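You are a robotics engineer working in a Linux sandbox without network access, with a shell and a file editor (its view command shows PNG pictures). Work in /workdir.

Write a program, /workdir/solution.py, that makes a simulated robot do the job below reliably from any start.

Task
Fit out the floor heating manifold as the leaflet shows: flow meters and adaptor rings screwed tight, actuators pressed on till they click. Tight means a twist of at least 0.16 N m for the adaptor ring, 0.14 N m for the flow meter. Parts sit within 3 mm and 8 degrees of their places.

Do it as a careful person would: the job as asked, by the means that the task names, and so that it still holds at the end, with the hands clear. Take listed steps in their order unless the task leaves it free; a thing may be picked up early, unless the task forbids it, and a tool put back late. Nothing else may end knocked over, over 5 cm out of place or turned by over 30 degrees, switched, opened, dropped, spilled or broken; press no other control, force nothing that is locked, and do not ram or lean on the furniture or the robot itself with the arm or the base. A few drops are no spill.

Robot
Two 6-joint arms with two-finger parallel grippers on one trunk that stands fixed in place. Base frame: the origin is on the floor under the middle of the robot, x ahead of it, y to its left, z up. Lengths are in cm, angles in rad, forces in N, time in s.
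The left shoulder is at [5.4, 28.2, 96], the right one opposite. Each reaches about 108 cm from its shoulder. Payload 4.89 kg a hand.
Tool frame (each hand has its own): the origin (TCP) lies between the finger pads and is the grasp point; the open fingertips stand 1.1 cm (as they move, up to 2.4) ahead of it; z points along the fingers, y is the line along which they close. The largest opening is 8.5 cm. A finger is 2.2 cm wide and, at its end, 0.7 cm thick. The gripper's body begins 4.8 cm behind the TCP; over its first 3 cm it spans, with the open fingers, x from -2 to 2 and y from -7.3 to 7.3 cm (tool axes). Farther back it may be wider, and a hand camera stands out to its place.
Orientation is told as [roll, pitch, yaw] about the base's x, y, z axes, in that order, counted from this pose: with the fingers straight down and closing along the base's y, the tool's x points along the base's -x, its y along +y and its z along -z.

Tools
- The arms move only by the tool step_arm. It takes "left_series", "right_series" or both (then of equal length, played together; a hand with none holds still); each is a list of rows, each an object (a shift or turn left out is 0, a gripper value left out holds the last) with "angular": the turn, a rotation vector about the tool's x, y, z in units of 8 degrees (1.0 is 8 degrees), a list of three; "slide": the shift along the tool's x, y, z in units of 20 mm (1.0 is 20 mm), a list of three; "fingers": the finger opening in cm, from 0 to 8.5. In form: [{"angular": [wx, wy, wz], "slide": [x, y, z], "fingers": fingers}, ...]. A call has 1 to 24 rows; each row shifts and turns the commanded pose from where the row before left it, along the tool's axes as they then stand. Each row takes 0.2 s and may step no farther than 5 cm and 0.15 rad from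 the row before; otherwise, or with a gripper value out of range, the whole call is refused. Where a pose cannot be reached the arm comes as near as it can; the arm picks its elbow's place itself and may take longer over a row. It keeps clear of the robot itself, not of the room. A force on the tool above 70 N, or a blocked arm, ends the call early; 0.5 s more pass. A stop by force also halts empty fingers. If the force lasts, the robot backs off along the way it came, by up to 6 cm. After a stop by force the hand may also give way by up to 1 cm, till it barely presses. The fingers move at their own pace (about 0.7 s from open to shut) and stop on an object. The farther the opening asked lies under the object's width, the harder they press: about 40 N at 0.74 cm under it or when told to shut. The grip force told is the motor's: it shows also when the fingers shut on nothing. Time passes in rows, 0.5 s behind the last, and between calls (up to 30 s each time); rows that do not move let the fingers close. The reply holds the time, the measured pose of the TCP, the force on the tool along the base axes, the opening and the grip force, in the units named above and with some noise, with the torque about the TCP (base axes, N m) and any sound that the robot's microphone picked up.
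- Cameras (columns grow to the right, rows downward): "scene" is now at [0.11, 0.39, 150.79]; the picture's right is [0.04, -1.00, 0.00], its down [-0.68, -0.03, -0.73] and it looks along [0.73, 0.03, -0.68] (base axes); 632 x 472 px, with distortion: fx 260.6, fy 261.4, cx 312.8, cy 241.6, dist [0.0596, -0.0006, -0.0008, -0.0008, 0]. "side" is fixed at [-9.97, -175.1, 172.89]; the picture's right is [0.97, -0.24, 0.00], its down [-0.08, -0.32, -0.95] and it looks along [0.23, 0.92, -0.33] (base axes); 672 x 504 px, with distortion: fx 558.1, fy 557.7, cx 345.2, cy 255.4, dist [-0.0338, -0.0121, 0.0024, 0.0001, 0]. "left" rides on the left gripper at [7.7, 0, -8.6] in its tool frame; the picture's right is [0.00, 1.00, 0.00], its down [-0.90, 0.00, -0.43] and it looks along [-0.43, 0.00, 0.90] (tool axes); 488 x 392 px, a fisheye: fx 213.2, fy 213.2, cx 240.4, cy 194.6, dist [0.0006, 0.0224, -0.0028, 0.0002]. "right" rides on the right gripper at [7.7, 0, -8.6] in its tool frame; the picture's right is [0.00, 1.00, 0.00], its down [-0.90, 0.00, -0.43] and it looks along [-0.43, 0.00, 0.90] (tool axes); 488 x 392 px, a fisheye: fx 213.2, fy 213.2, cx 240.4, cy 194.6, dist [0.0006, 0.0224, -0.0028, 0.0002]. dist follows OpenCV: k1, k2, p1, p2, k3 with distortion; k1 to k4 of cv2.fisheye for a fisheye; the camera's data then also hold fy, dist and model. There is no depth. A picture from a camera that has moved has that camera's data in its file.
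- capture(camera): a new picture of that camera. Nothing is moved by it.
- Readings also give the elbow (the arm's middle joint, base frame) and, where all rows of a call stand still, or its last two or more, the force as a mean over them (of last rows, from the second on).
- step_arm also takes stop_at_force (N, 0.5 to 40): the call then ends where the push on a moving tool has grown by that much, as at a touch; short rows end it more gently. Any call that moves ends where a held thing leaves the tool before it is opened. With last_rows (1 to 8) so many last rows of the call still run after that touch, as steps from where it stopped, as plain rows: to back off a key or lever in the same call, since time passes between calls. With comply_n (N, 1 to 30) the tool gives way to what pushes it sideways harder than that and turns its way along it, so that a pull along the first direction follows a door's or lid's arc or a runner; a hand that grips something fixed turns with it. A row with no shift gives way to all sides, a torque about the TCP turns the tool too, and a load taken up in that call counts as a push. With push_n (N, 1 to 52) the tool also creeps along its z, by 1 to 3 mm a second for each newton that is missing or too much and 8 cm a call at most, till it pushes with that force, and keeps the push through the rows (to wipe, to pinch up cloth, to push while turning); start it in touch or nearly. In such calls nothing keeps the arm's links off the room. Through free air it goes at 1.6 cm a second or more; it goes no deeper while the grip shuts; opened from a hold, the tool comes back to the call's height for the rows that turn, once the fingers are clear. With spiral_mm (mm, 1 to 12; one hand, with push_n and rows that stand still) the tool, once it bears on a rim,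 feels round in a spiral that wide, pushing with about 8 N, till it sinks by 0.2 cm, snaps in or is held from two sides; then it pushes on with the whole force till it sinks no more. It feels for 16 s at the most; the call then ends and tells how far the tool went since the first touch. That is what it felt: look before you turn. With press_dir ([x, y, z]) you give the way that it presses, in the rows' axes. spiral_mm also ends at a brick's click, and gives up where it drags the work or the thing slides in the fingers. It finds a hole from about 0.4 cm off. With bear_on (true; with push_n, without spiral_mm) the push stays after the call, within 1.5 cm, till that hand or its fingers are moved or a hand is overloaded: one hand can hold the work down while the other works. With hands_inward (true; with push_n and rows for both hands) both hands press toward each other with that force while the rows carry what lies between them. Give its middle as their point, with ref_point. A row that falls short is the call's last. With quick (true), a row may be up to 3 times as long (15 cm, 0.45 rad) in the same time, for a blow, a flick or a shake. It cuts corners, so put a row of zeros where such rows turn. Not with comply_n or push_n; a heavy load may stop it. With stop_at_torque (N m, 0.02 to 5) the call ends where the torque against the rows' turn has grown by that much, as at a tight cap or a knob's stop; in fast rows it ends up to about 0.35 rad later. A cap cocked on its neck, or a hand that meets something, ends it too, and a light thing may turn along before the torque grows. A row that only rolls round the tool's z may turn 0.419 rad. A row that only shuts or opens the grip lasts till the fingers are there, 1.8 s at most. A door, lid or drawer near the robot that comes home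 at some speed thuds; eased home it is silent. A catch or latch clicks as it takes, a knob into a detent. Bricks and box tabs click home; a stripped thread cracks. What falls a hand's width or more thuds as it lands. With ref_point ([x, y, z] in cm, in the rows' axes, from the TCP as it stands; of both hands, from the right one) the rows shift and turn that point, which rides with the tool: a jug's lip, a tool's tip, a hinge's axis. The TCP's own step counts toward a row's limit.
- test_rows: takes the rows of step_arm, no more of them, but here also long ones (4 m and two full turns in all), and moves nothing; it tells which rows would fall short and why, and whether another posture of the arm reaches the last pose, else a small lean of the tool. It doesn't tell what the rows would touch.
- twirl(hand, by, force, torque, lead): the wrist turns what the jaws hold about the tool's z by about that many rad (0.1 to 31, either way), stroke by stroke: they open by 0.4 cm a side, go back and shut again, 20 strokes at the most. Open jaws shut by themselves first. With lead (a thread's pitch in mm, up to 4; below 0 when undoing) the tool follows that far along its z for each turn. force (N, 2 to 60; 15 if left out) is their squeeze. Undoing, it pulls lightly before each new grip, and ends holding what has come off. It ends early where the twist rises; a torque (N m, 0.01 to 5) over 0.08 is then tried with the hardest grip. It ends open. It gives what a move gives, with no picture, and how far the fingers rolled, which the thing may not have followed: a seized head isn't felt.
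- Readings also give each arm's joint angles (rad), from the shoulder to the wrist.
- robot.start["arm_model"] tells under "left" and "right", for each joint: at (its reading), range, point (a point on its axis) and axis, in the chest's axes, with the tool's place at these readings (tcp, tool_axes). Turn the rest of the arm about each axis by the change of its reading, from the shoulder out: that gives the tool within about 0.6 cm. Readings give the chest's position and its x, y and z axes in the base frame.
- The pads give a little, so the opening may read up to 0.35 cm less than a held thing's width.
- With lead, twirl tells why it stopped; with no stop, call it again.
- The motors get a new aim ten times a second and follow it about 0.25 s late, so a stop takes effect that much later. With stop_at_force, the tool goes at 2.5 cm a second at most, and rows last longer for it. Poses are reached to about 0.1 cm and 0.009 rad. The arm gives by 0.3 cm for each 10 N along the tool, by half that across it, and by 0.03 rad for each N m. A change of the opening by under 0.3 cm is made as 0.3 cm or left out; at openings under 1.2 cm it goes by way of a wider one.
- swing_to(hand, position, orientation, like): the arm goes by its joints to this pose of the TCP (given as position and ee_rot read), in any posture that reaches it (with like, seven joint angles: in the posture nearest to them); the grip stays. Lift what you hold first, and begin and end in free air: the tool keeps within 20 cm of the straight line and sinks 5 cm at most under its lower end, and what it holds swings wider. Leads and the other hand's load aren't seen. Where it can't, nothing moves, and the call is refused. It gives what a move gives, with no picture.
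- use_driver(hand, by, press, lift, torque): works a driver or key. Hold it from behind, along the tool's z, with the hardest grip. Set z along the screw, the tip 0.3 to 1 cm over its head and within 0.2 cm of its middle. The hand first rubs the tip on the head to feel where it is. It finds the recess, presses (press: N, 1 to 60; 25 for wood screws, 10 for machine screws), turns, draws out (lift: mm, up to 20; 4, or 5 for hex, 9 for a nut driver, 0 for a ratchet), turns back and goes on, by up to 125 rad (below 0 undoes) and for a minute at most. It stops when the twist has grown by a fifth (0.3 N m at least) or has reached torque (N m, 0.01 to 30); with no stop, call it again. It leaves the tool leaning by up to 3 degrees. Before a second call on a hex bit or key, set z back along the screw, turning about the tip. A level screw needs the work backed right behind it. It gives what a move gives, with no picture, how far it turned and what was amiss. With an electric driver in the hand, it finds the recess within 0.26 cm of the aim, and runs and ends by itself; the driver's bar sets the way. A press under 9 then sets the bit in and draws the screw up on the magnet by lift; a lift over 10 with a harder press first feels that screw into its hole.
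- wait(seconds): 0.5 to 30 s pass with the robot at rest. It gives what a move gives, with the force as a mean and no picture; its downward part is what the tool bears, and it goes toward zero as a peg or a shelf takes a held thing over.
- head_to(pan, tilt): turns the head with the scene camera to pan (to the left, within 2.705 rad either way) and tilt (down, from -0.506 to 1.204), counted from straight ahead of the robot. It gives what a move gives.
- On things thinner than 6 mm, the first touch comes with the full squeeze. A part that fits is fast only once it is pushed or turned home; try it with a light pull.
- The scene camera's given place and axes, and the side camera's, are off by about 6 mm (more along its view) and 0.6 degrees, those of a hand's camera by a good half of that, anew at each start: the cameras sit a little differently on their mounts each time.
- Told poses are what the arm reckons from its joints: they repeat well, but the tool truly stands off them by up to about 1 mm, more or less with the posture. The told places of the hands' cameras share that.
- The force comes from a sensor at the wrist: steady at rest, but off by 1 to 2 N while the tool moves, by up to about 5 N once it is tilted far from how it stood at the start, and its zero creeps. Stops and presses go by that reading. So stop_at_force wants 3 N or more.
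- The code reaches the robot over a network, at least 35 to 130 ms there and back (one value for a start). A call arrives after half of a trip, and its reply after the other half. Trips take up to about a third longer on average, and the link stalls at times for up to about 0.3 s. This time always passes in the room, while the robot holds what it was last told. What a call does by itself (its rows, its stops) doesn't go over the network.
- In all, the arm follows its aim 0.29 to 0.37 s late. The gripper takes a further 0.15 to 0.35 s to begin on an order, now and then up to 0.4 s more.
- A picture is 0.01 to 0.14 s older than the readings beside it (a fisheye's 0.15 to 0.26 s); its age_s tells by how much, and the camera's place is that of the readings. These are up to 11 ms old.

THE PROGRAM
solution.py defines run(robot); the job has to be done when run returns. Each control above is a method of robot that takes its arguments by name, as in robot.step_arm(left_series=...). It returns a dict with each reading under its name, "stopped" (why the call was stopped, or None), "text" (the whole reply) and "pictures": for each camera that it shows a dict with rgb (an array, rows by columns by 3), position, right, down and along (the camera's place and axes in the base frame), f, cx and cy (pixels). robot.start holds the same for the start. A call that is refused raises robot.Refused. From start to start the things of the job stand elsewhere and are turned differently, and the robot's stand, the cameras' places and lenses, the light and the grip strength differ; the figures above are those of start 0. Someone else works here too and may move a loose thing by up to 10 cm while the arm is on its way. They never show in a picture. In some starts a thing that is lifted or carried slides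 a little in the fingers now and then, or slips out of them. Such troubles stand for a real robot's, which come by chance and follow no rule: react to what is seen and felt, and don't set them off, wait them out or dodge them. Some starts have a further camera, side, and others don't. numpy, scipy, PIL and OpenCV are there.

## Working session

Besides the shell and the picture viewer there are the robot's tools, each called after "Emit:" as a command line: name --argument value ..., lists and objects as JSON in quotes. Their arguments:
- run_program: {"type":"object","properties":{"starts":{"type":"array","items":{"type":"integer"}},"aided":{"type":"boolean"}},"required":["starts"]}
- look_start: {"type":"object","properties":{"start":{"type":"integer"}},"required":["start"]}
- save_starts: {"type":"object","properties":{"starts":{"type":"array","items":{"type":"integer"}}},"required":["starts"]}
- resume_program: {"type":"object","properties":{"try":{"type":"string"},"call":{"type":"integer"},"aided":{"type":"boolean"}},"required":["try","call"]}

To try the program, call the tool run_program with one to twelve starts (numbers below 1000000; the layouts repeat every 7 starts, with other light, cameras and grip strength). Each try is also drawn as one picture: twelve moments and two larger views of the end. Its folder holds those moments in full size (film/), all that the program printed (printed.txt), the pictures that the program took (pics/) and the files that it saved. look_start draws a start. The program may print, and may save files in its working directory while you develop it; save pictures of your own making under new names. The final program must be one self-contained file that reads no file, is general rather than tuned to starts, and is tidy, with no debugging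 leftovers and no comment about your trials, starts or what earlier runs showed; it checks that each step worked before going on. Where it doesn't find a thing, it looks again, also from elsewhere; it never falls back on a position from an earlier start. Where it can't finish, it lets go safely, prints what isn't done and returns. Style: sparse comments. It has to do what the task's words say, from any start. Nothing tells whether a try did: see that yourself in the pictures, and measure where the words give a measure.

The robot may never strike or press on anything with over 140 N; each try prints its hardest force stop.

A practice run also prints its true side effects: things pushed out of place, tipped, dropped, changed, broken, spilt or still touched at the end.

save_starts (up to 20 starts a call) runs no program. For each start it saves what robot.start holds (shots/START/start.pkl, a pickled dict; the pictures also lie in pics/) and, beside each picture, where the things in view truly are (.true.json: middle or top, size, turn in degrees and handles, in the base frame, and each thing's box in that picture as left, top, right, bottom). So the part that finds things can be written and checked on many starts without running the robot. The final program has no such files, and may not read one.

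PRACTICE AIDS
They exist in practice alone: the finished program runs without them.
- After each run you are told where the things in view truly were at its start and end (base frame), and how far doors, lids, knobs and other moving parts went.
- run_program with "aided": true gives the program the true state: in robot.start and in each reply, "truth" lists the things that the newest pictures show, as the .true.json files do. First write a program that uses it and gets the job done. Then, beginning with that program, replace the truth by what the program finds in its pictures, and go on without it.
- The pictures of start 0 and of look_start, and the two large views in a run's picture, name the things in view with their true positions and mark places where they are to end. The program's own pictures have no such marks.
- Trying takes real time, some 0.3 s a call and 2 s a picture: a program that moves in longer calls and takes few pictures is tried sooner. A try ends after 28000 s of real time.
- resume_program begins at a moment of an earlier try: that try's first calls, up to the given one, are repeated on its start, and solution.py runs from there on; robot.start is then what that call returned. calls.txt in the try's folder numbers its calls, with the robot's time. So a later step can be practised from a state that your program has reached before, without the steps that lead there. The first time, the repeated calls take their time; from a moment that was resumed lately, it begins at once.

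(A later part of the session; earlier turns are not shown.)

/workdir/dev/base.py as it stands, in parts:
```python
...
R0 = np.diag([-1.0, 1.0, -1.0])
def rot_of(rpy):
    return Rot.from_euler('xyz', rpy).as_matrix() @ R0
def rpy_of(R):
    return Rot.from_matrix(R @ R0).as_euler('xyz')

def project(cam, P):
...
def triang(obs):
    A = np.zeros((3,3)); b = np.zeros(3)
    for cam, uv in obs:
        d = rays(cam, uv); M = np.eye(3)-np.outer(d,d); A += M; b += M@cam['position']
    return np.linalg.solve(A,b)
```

View /tmp/l3.png

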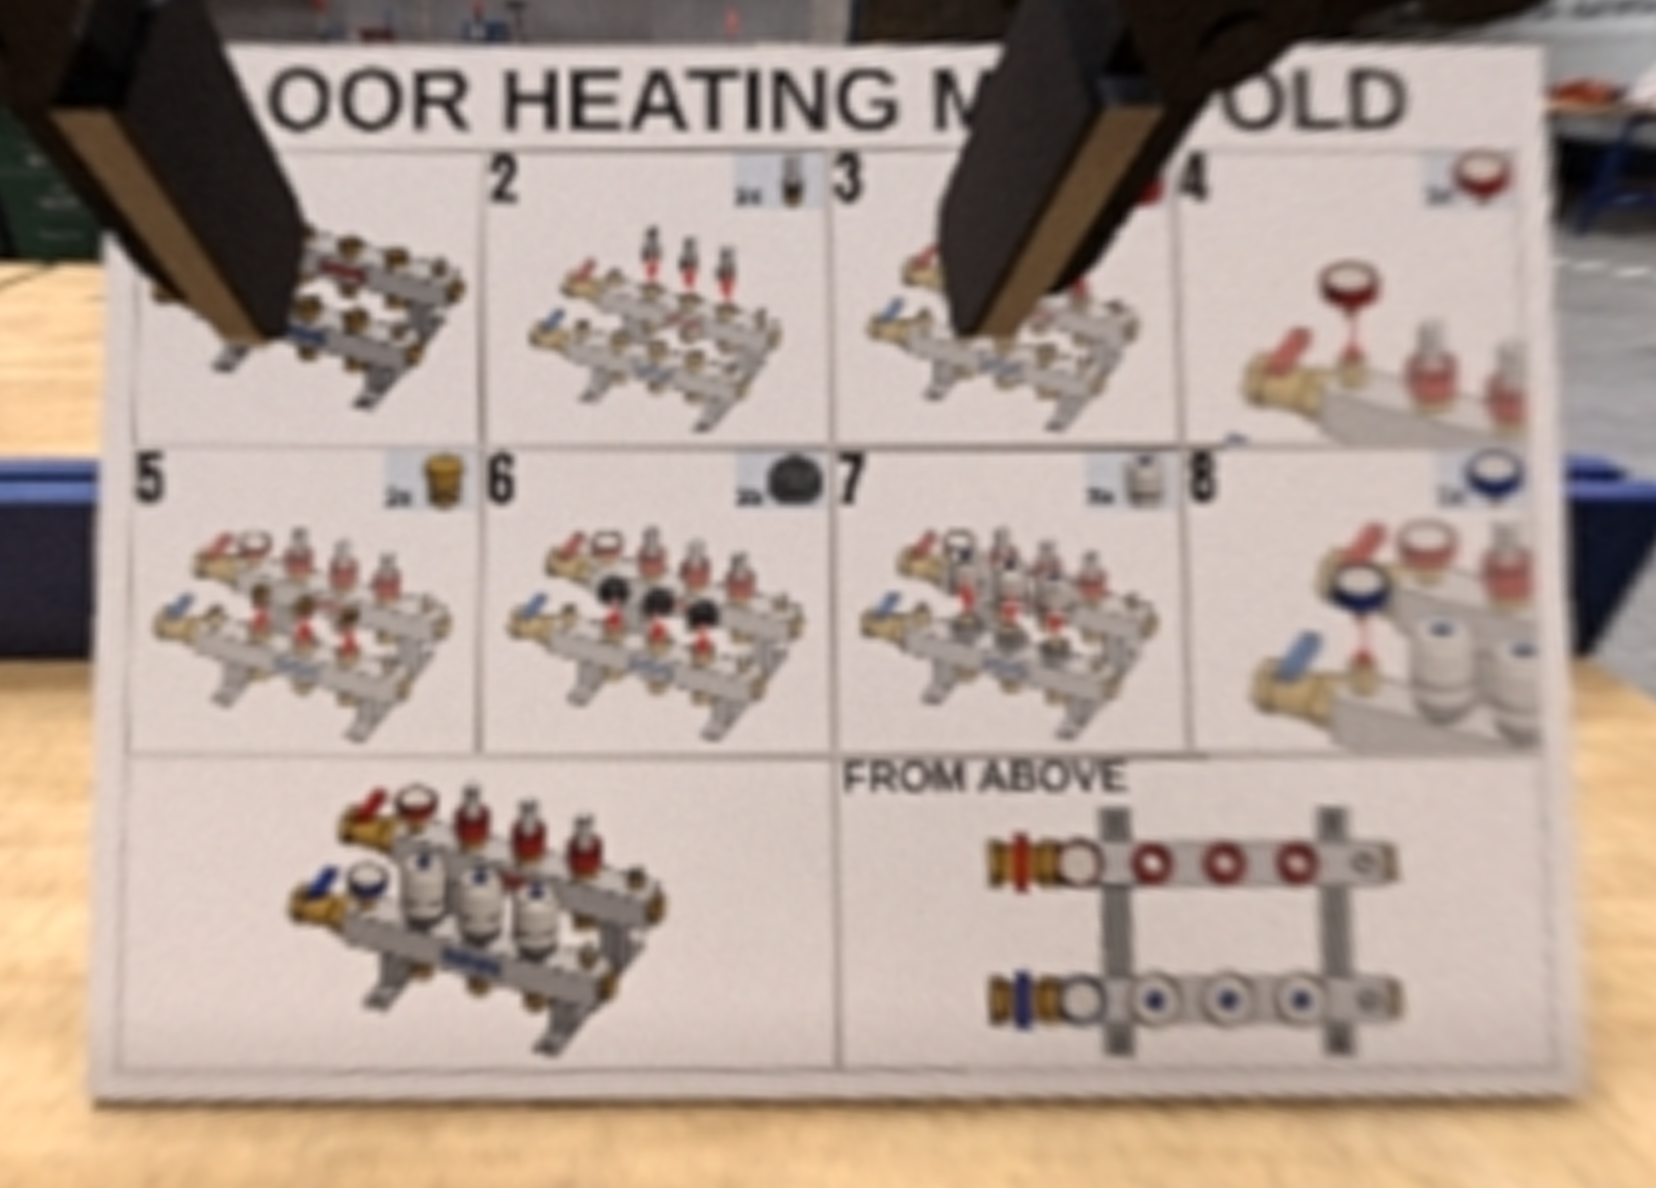

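View /tmp/l7.png

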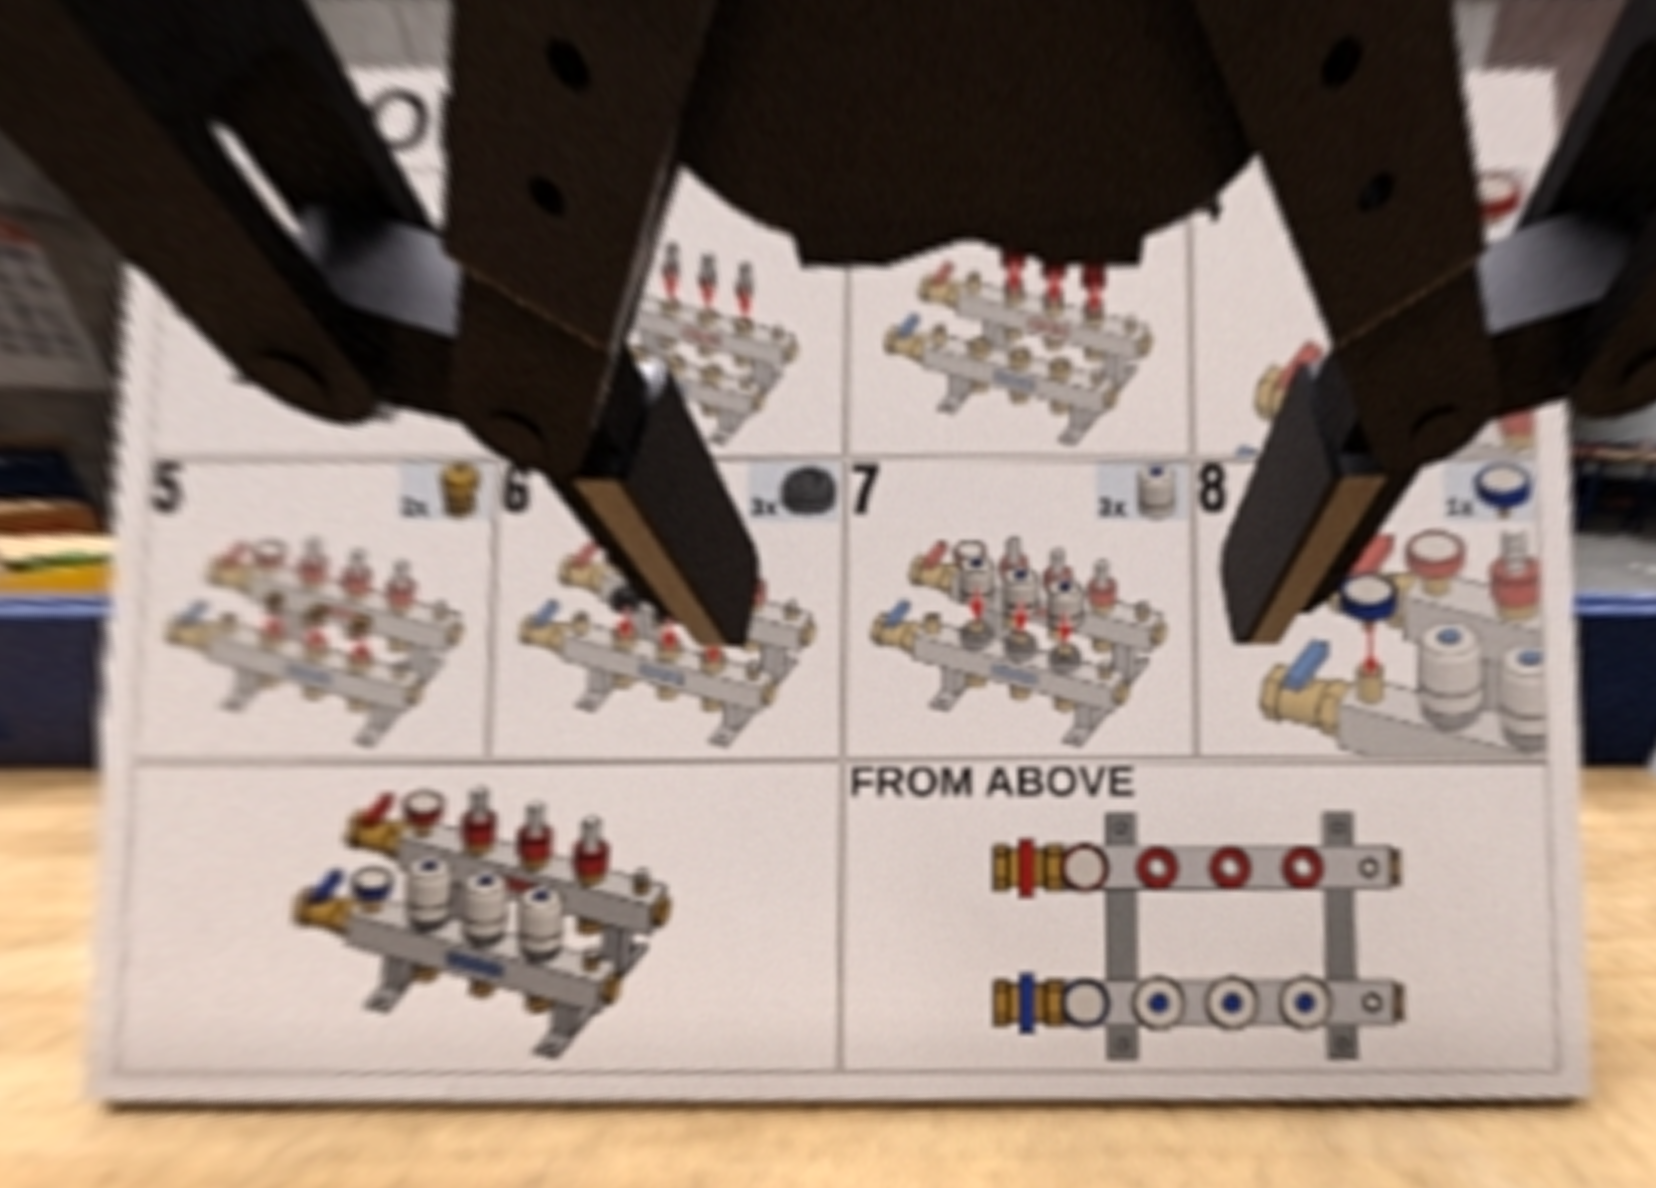

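```bash
cd /workdir/dev; cat > top.py <<'EOF'
from base import *
from PIL import Image
def topview(cam, x0,x1,y0,y1,z,S=20):
    xs = x1-np.arange(int((x1-x0)*S))/S; ys = y1-np.arange(int((y1-y0)*S))/S
    Y,X = np.meshgrid(ys,xs)
    uv = project(cam,np.stack([X,Y,np.full_like(X,z)],-1)).astype(np.float32)
    im = cv2.remap(cam['rgb'],uv[...,0],uv[...,1],cv2.INTER_CUBIC)
    return im
def grid(im,x1,y1,S,step=5):
    im=im.copy(); h,w=im.shape[:2]
    for x in range(int(x1-h/S),int(x1)+1):
        if x%step==0:
            r=int((x1-x)*S); cv2.line(im,(0,r),(w,r),(0,255,0),1); cv2.putText(im,str(x),(2,r-2),0,0.4,(0,0,255),1)
    for y in range(int(y1-w/S),int(y1)+1):
        if y%step==0:
            c=int((y1-y)*S); cv2.line(im,(c,0),(c,h),(0,255,0),1); cv2.putText(im,str(y),(c+2,12),0,0.4,(0,0,255),1)
    return im
EOF
python3 -c "
from top import *
o=pickle.load(open('../runs/002_start0/ex1.pkl','rb'))
cams=[r['pictures']['right'] for r in o]
s=pickle.load(open('../shots/0/start.pkl','rb'))['pictures']
a=[(cams[0],(321,101)),(cams[10],(1260-976,827-784)),(cams[11],(1724-1464,867-784)),(s['side'],(400+586/6-.5,220+574/6-.5))]
print(triang(a),triang(a[:3]))
a=[(cams[0],(394,112)),(cams[10],(1365-976,846-784)),(cams[11],(1832-1464,880-784)),(s['side'],(400+497/6-.5,220+498/6-.5))]
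print(triang(a),triang(a[:3]))
a=[(cams[0],(342,17)),(s['side'],(400+424/6-.5,220+617/6-.5))]
print(triang(a))
ims=[]
for i in range(7):
    s=pickle.load(open(f'../shots/{i}/start.pkl','rb'))['pictures']
    ims.append(grid(topview(s['scene'],65,105,-35,35,85,12),105,35,12))
ims.append(ims[0]*0)
Image.fromarray(np.vstack([np.hstack(ims[i:i+2]) for i in (0,2,4,6)])).save('/tmp/a.png')
"
```

```text
[90.00761264 -7.2109956  85.19155584] [90.19014042 -7.16095994 84.77308442]
[90.03405851  4.88130881 85.05399777] [90.18109698  5.19226177 84.5849607 ]
[78.8543269  -7.38004676 83.78685145]
```

View /tmp/a.png

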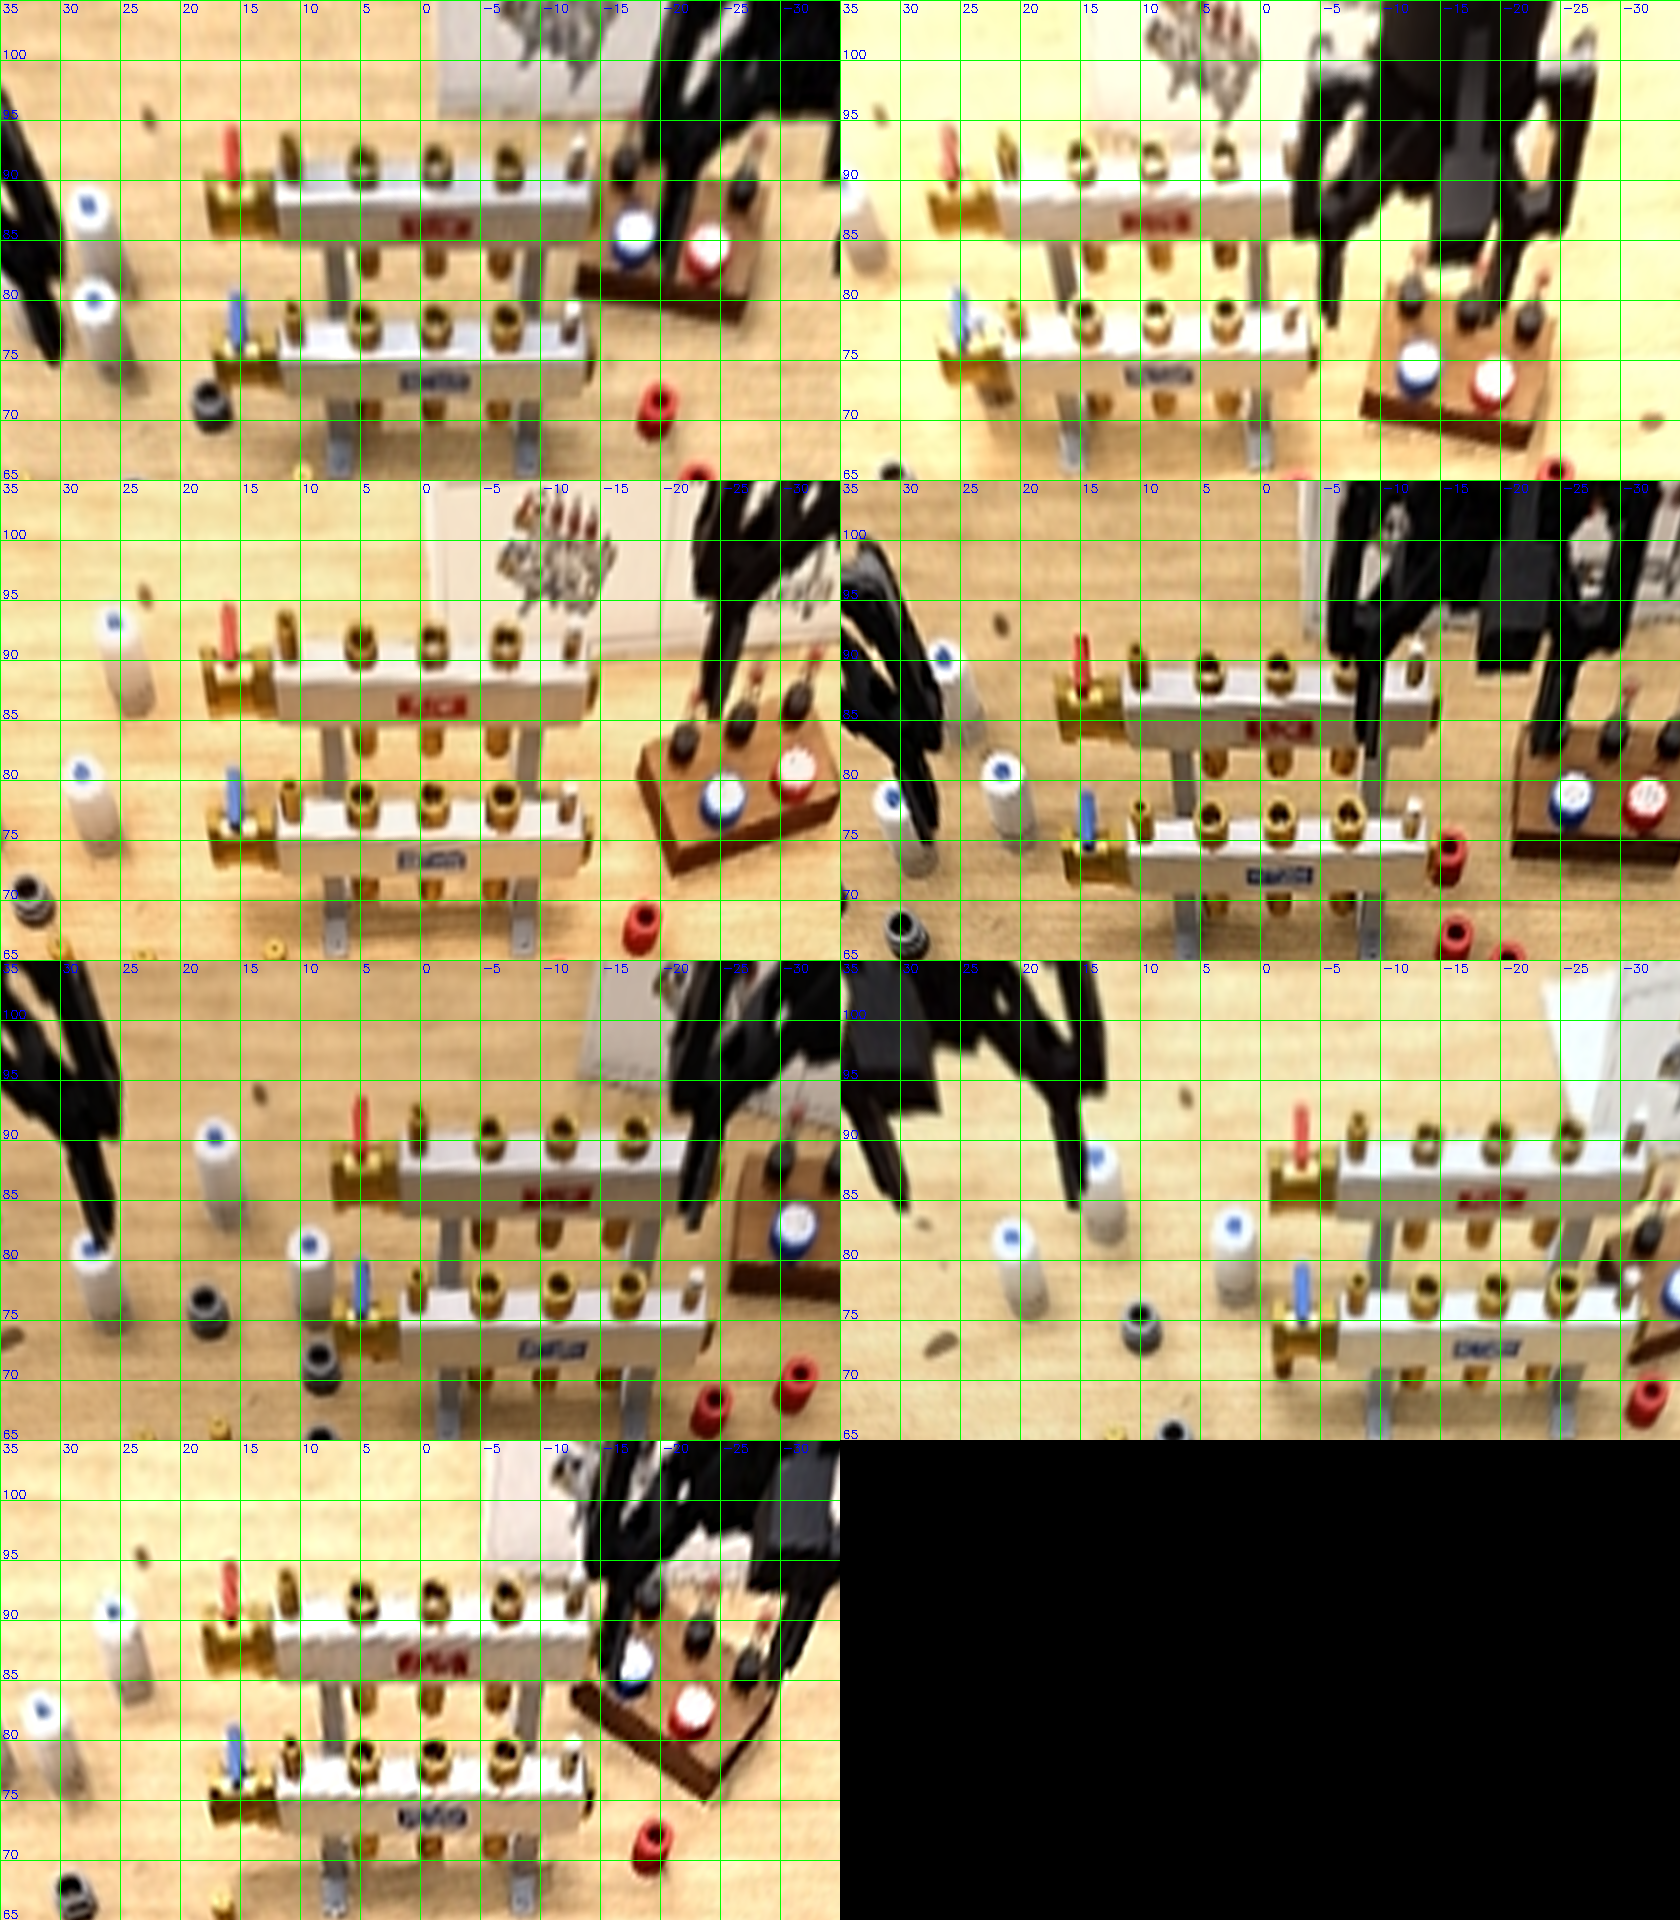

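```bash
cd /workdir/dev
cat > mv.py <<'EOF'

def pose(yaw, tilt=0.0):
    return Rot.from_euler('yz', [-tilt, yaw]).as_matrix() @ R0

class Arm:
    def __init__(self, robot, side):
        self.r, self.side = robot, side
        self.sg = 1.0 if side == 'right' else -1.0
        self.base = np.array([6.0, -42.0*self.sg, 96.0])
        self.take(robot.start)
        self.log = []
    def take(self, rep):
        s = self.side
        self.rep = rep
        self.mp = np.array(rep[s+'_position'], float); self.mR = rot_of(rep[s+'_ee_rot'])
        self.F = np.array(rep[s+'_contact_force']); self.T = np.array(rep[s+'_wrist_torque'])
        self.gap = rep[s+'_finger_gap']; self.q = np.array(rep[s+'_joint angles']); self.gf = rep[s+'_grip_force']
        return rep
    def heading(self, p):
        d = np.array(p[:2]) - self.base[:2]
        return np.arctan2(d[1], d[0]) - self.sg*np.arcsin(13.4/np.hypot(*d))
    def slack(self, p, R):
        c = np.array(p) - 24.2*R[:, 2]
        a = self.heading(c)
        er = np.array([np.cos(a), np.sin(a), 0]); el = np.array([-er[1], er[0], 0])
        ax = np.cross(R[:, 2], el); ax /= np.linalg.norm(ax)
        w = c - 10*ax - self.base
        return 81.7 - np.hypot(w @ er, w[2])
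    def need(self, p, yaw=None, m=1.0):
        yaw = self.heading(p) if yaw is None else yaw
        for t in np.arange(0, 1.2, 0.01):
            if self.slack(p, pose(yaw, t)) > m: return t
    def rows_to(self, p0, Ra, p, R, step=4.0, astep=0.14, nmin=1):
        rv = Rot.from_matrix(Ra.T @ R).as_rotvec()
        n = int(max(nmin, np.ceil(np.linalg.norm(p-p0)/step), np.ceil(np.linalg.norm(rv)/astep)))
        rows = []
        for i in range(n):
            Ri = Ra @ Rot.from_rotvec(rv*i/n).as_matrix()
            rows.append({'slide': (Ri.T @ (p-p0)/n/2).tolist(), 'angular': (rv/n/np.radians(8)).tolist()})
        return rows
    def run(self, rows, **kw):
        for i in range(0, len(rows), 24):
            rep = self.take(self.r.step_arm(**{self.side+'_series': rows[i:i+24]}, **kw))
            if rep['stopped']: print('stopped', rep['stopped']); break
        return rep
    def go(self, p, R=None, fingers=None, step=4.0, **kw):
        R = self.mR if R is None else R
        rows = self.rows_to(self.mp, self.mR, np.array(p, float), R, step)
        if fingers is not None: rows[0]['fingers'] = fingers
        rep = self.run(rows, **kw)
        if np.linalg.norm(self.mp-p) > 0.5 and not kw: print('SHORT', p, self.mp, self.slack(p, R), self.extra())
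        return rep
    def extra(self):
        return ' | '.join(l for l in self.rep['text'].split('\n') if not l.startswith(('left_', 'right_', 't:', 'chest', 'head')) and 'joints allow' not in l)
    def grip(self, g):
        return self.run([{'fingers': g}])
    def st(self, tag=''):
        print(tag, 't', self.rep['t'], 'p', self.mp, 'rpy', np.round(rpy_of(self.mR), 3), 'F', self.F, 'T', self.T, 'gap', self.gap, 'gf', self.gf, self.extra())
    def look(self, tag=''):
        self.take(self.r.wait(seconds=0.5))
        rep = self.r.capture(camera=self.side)
        cam = dict(rep['pictures'][self.side]); cam.update(tag=tag, side=self.side, p=self.mp, R=self.mR, gap=self.gap, q=self.q, truth=rep.get('truth'))
        self.log.append(cam)
        return cam
EOF
cat > ex2.py <<'EOF'
def run(robot):
    R = Arm(robot,'right'); L = Arm(robot,'left')
    L.go([55,45,110])
    def shot(A, p, yaw=None, tilt=None, tag='', fingers=None):
        yaw = A.heading(p) if yaw is None else yaw
        t = A.need(p, yaw, 1.5)
        tilt = t if tilt is None else max(t, tilt)
        A.go(p, pose(yaw, tilt), fingers)
        return A.look(tag)
    shot(R,[75,-5,100],0,tag='ret')
    print(robot.test_rows(right_series=R.rows_to(R.mp,R.mR,np.array([90,-1,86.5]),R.mR,step=50))['text'])
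    shot(R,[78,-1,92],0,tag='ret')
    shot(R,[78,-1,90],0.8,tag='ret')
    shot(R,[78,-1,90],1.6,tag='ret')
    shot(R,[78,-1,90],0.4,tag='ret')
    shot(R,[78,-1,90],-0.8,tag='ret')
    shot(R,[78,-1,90],-1.6,tag='ret')
    shot(R,[78,-1,89],0,0.5,tag='ret')
    shot(R,[76,-1,88],0,0.8,tag='ret')
    shot(R,[78,8,90],0.4,0.3,tag='ret')
    shot(R,[88,-1,92],0.3,0.4,tag='flow')
    shot(R,[90,-1,89],0.3,0.3,tag='flow')
    shot(R,[90,-7,89],0.0,0.6,tag='flow')
    shot(R,[90,9,90],0.4,0.5,tag='flow')
    shot(R,[90,-22,92],None,0.3,tag='tray')
    shot(R,[93,-26,84],None,0.2,tag='tray')
    shot(R,[97,-27,85.5],None,0.7,tag='tray')
    shot(R,[85,-26,84],0,0.0,tag='tray')
    shot(R,[73,-26.3,81],0,0.0,tag='collar')
    shot(R,[73,-26.3,80],0,0.6,tag='collar')
    shot(R,[66,-45,82],0,0.0,tag='fing')
    for g in (6,4,2,0): shot(R,[66,-45,82],0,0.0,tag='fing',fingers=g)
    R.go([60,-40,105],pose(0))
    shot(L,[72,30,92],0,tag='left')
    shot(L,[72,26.7,80],0,tag='ring')
    shot(L,[72,26.7,79.5],0,0.7,tag='ring')
    shot(L,[72.6,37,80.5],0,0.0,tag='ins')
    shot(L,[72.6,37,80],0,0.8,tag='ins')
    shot(L,[84,29,84],0,0.6,tag='act')
    shot(L,[86.3,29,84],0,0.0,tag='act')
    shot(L,[80,10,94],0,0.0,tag='man')
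    shot(L,[78,5,90],-0.5,0.0,tag='man')
    shot(L,[78,5,90],-1.5,0.0,tag='man')
    shot(L,[78,5,90],0.8,0.0,tag='man')
    pickle.dump(R.log+L.log, open('log.pkl','wb'))
EOF
cat base.py mv.py ex2.py > ../solution.py
```

```text
(no output)
```

Emit:
run_program --starts '[0]' --aided true

```text
start 0: the program ran to its end; ended at 109 s after 111 calls; force stops 0; side effects: none; picture: runs/003_start0/film.png
truly, at the start (base frame, cm): valve insert middle [72.6, 37.0, 75.5], turned -69.0 degrees; locking collar middle [80.4, -22.7, 75.1], turned -83.0 degrees; valve insert middle [64.1, 27.3, 75.5], turned -83.0 degrees; locking collar middle [73.1, -26.3, 75.1], turned -100.0 degrees; valve insert middle [73.1, 10.7, 75.5], turned -54.0 degrees; locking collar middle [68.3, -33.7, 75.1], turned -51.0 degrees; red thermometer middle [92.7, -26.7, 76.2], turned -101.0 degrees; blue thermometer middle [94.0, -19.9, 76.2], turned -101.0 degrees; adaptor ring middle [73.2, 43.7, 74.9], turned -122.0 degrees; zone actuator middle [94.7, 29.6, 76.6], turned -71.0 degrees; flow meter middle [99.8, -18.9, 78.8], turned -101.0 degrees; adaptor ring middle [72.0, 26.7, 74.9], turned -103.0 degrees; zone actuator middle [90.1, 36.6, 76.6], turned -111.0 degrees; flow meter middle [98.8, -24.3, 78.8], turned -101.0 degrees; adaptor ring middle [81.3, 19.7, 74.9], turned -63.0 degrees; zone actuator middle [86.3, 29.2, 76.6], turned -91.0 degrees
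truly, at the end (base frame, cm): valve insert middle [72.6, 37.0, 75.5], turned -69.0 degrees; locking collar middle [80.4, -22.7, 75.1], turned -83.0 degrees; valve insert middle [64.1, 27.3, 75.5], turned -83.0 degrees; locking collar middle [73.1, -26.3, 75.1], turned -100.0 degrees; valve insert middle [73.1, 10.7, 75.5], turned -54.0 degrees; locking collar middle [68.3, -33.7, 75.1], turned -51.0 degrees; red thermometer middle [92.7, -26.7, 76.2], turned -101.0 degrees; blue thermometer middle [94.0, -19.9, 76.2], turned -101.0 degrees; adaptor ring middle [73.2, 43.7, 74.9], turned -122.0 degrees; zone actuator middle [94.7, 29.6, 76.6], turned -71.0 degrees; flow meter middle [99.8, -18.9, 78.8], turned -101.0 degrees; adaptor ring middle [72.0, 26.7, 74.9], turned -103.0 degrees; zone actuator middle [90.1, 36.6, 76.6], turned -111.0 degrees; flow meter middle [98.8, -24.3, 78.8], turned -101.0 degrees; adaptor ring middle [81.3, 19.7, 74.9], turned -63.0 degrees; zone actuator middle [86.3, 29.2, 76.6], turned -91.0 degrees
right hand would fall short: row 1 (row 1: joint 3 at its end (1 is at the shoulder); short by 3.2 cm and 0.0 rad; no clear posture reaches the last pose from here; it does with the tool turned by [0.367, -0.367, 0.0] rad about the base axes)
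```

```bash
cd /workdir/dev; cat > sheet.py <<'EOF'
import sys
from top import *
def sheet(ims, cols=4, path='/tmp/a.png', labels=None):
    h=max(i.shape[0] for i in ims); w=max(i.shape[1] for i in ims)
    rows=(len(ims)+cols-1)//cols
    W=np.zeros((rows*h,cols*w,3),np.uint8)
    for k,im in enumerate(ims):
        im=np.ascontiguousarray(im).copy()
        if labels is not None: cv2.putText(im,str(labels[k]),(3,14),0,0.5,(0,255,0),1)
        W[k//cols*h:k//cols*h+im.shape[0],k%cols*w:k%cols*w+im.shape[1]]=im
    Image.fromarray(W).save(path)
def crop(cam,P,r=40,S=6):
    u,v=project(cam,P)
    M=np.array([[1/S,0,u-r],[0,1/S,v-r]])
    return cv2.warpAffine(cam['rgb'],M,(int(2*r*S),int(2*r*S)),flags=cv2.INTER_CUBIC|cv2.WARP_INVERSE_MAP)
EOF
python3 -c "
from sheet import *
L=pickle.load(open('../runs/003_start0/log.pkl','rb'))
sheet([c['rgb'] for c in L[:20]],4,'/tmp/a.png',range(20))
sheet([c['rgb'] for c in L[20:]],4,'/tmp/b.png',range(20,40))
for i,c in enumerate(L):
    M=np.array([c['right'],c['down'],c['along']])
    print(i,np.round(c['R'].T@(c['position']-c['p']),2),np.round(M@c['R'],3)[2], np.round(c['p'],2),c['gap'])
" | awk 'NR%3==1'
```

```text
0 [ 7.74  0.09 -8.65] [-0.432 -0.002  0.902] [ 74.97  -4.97 100.02] 8.52
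3 [ 7.6   0.04 -8.66] [-0.43   0.001  0.903] [78.01 -1.08 90.02] 8.52
6 [ 7.79 -0.05 -8.67] [-0.431  0.001  0.902] [78.   -1.04 89.99] 8.52
9 [ 7.68  0.09 -8.69] [-0.431  0.     0.902] [78.06  7.97 90.03] 8.52
12 [ 7.69  0.04 -8.69] [-0.431  0.001  0.902] [90.03 -6.94 89.  ] 8.52
15 [ 7.72  0.06 -8.69] [-0.431  0.001  0.902] [ 93.   -26.01  83.97] 8.52
18 [ 7.72  0.06 -8.69] [-0.432 -0.     0.902] [ 72.96 -26.27  81.03] 8.52
21 [ 7.72  0.08 -8.66] [-0.431 -0.002  0.902] [ 66.03 -45.    81.96] 6.04
24 [ 7.72  0.08 -8.68] [-0.431 -0.     0.902] [ 66.02 -45.01  82.05] 0.0
27 [ 7.62 -0.05 -8.6 ] [-0.43  -0.     0.903] [72.02 26.68 79.51] 8.52
30 [ 7.61 -0.03 -8.58] [-0.431 -0.001  0.903] [83.97 29.03 84.09] 8.52
33 [ 7.6   0.   -8.65] [-0.432  0.001  0.902] [77.99  5.02 89.95] 8.52
```

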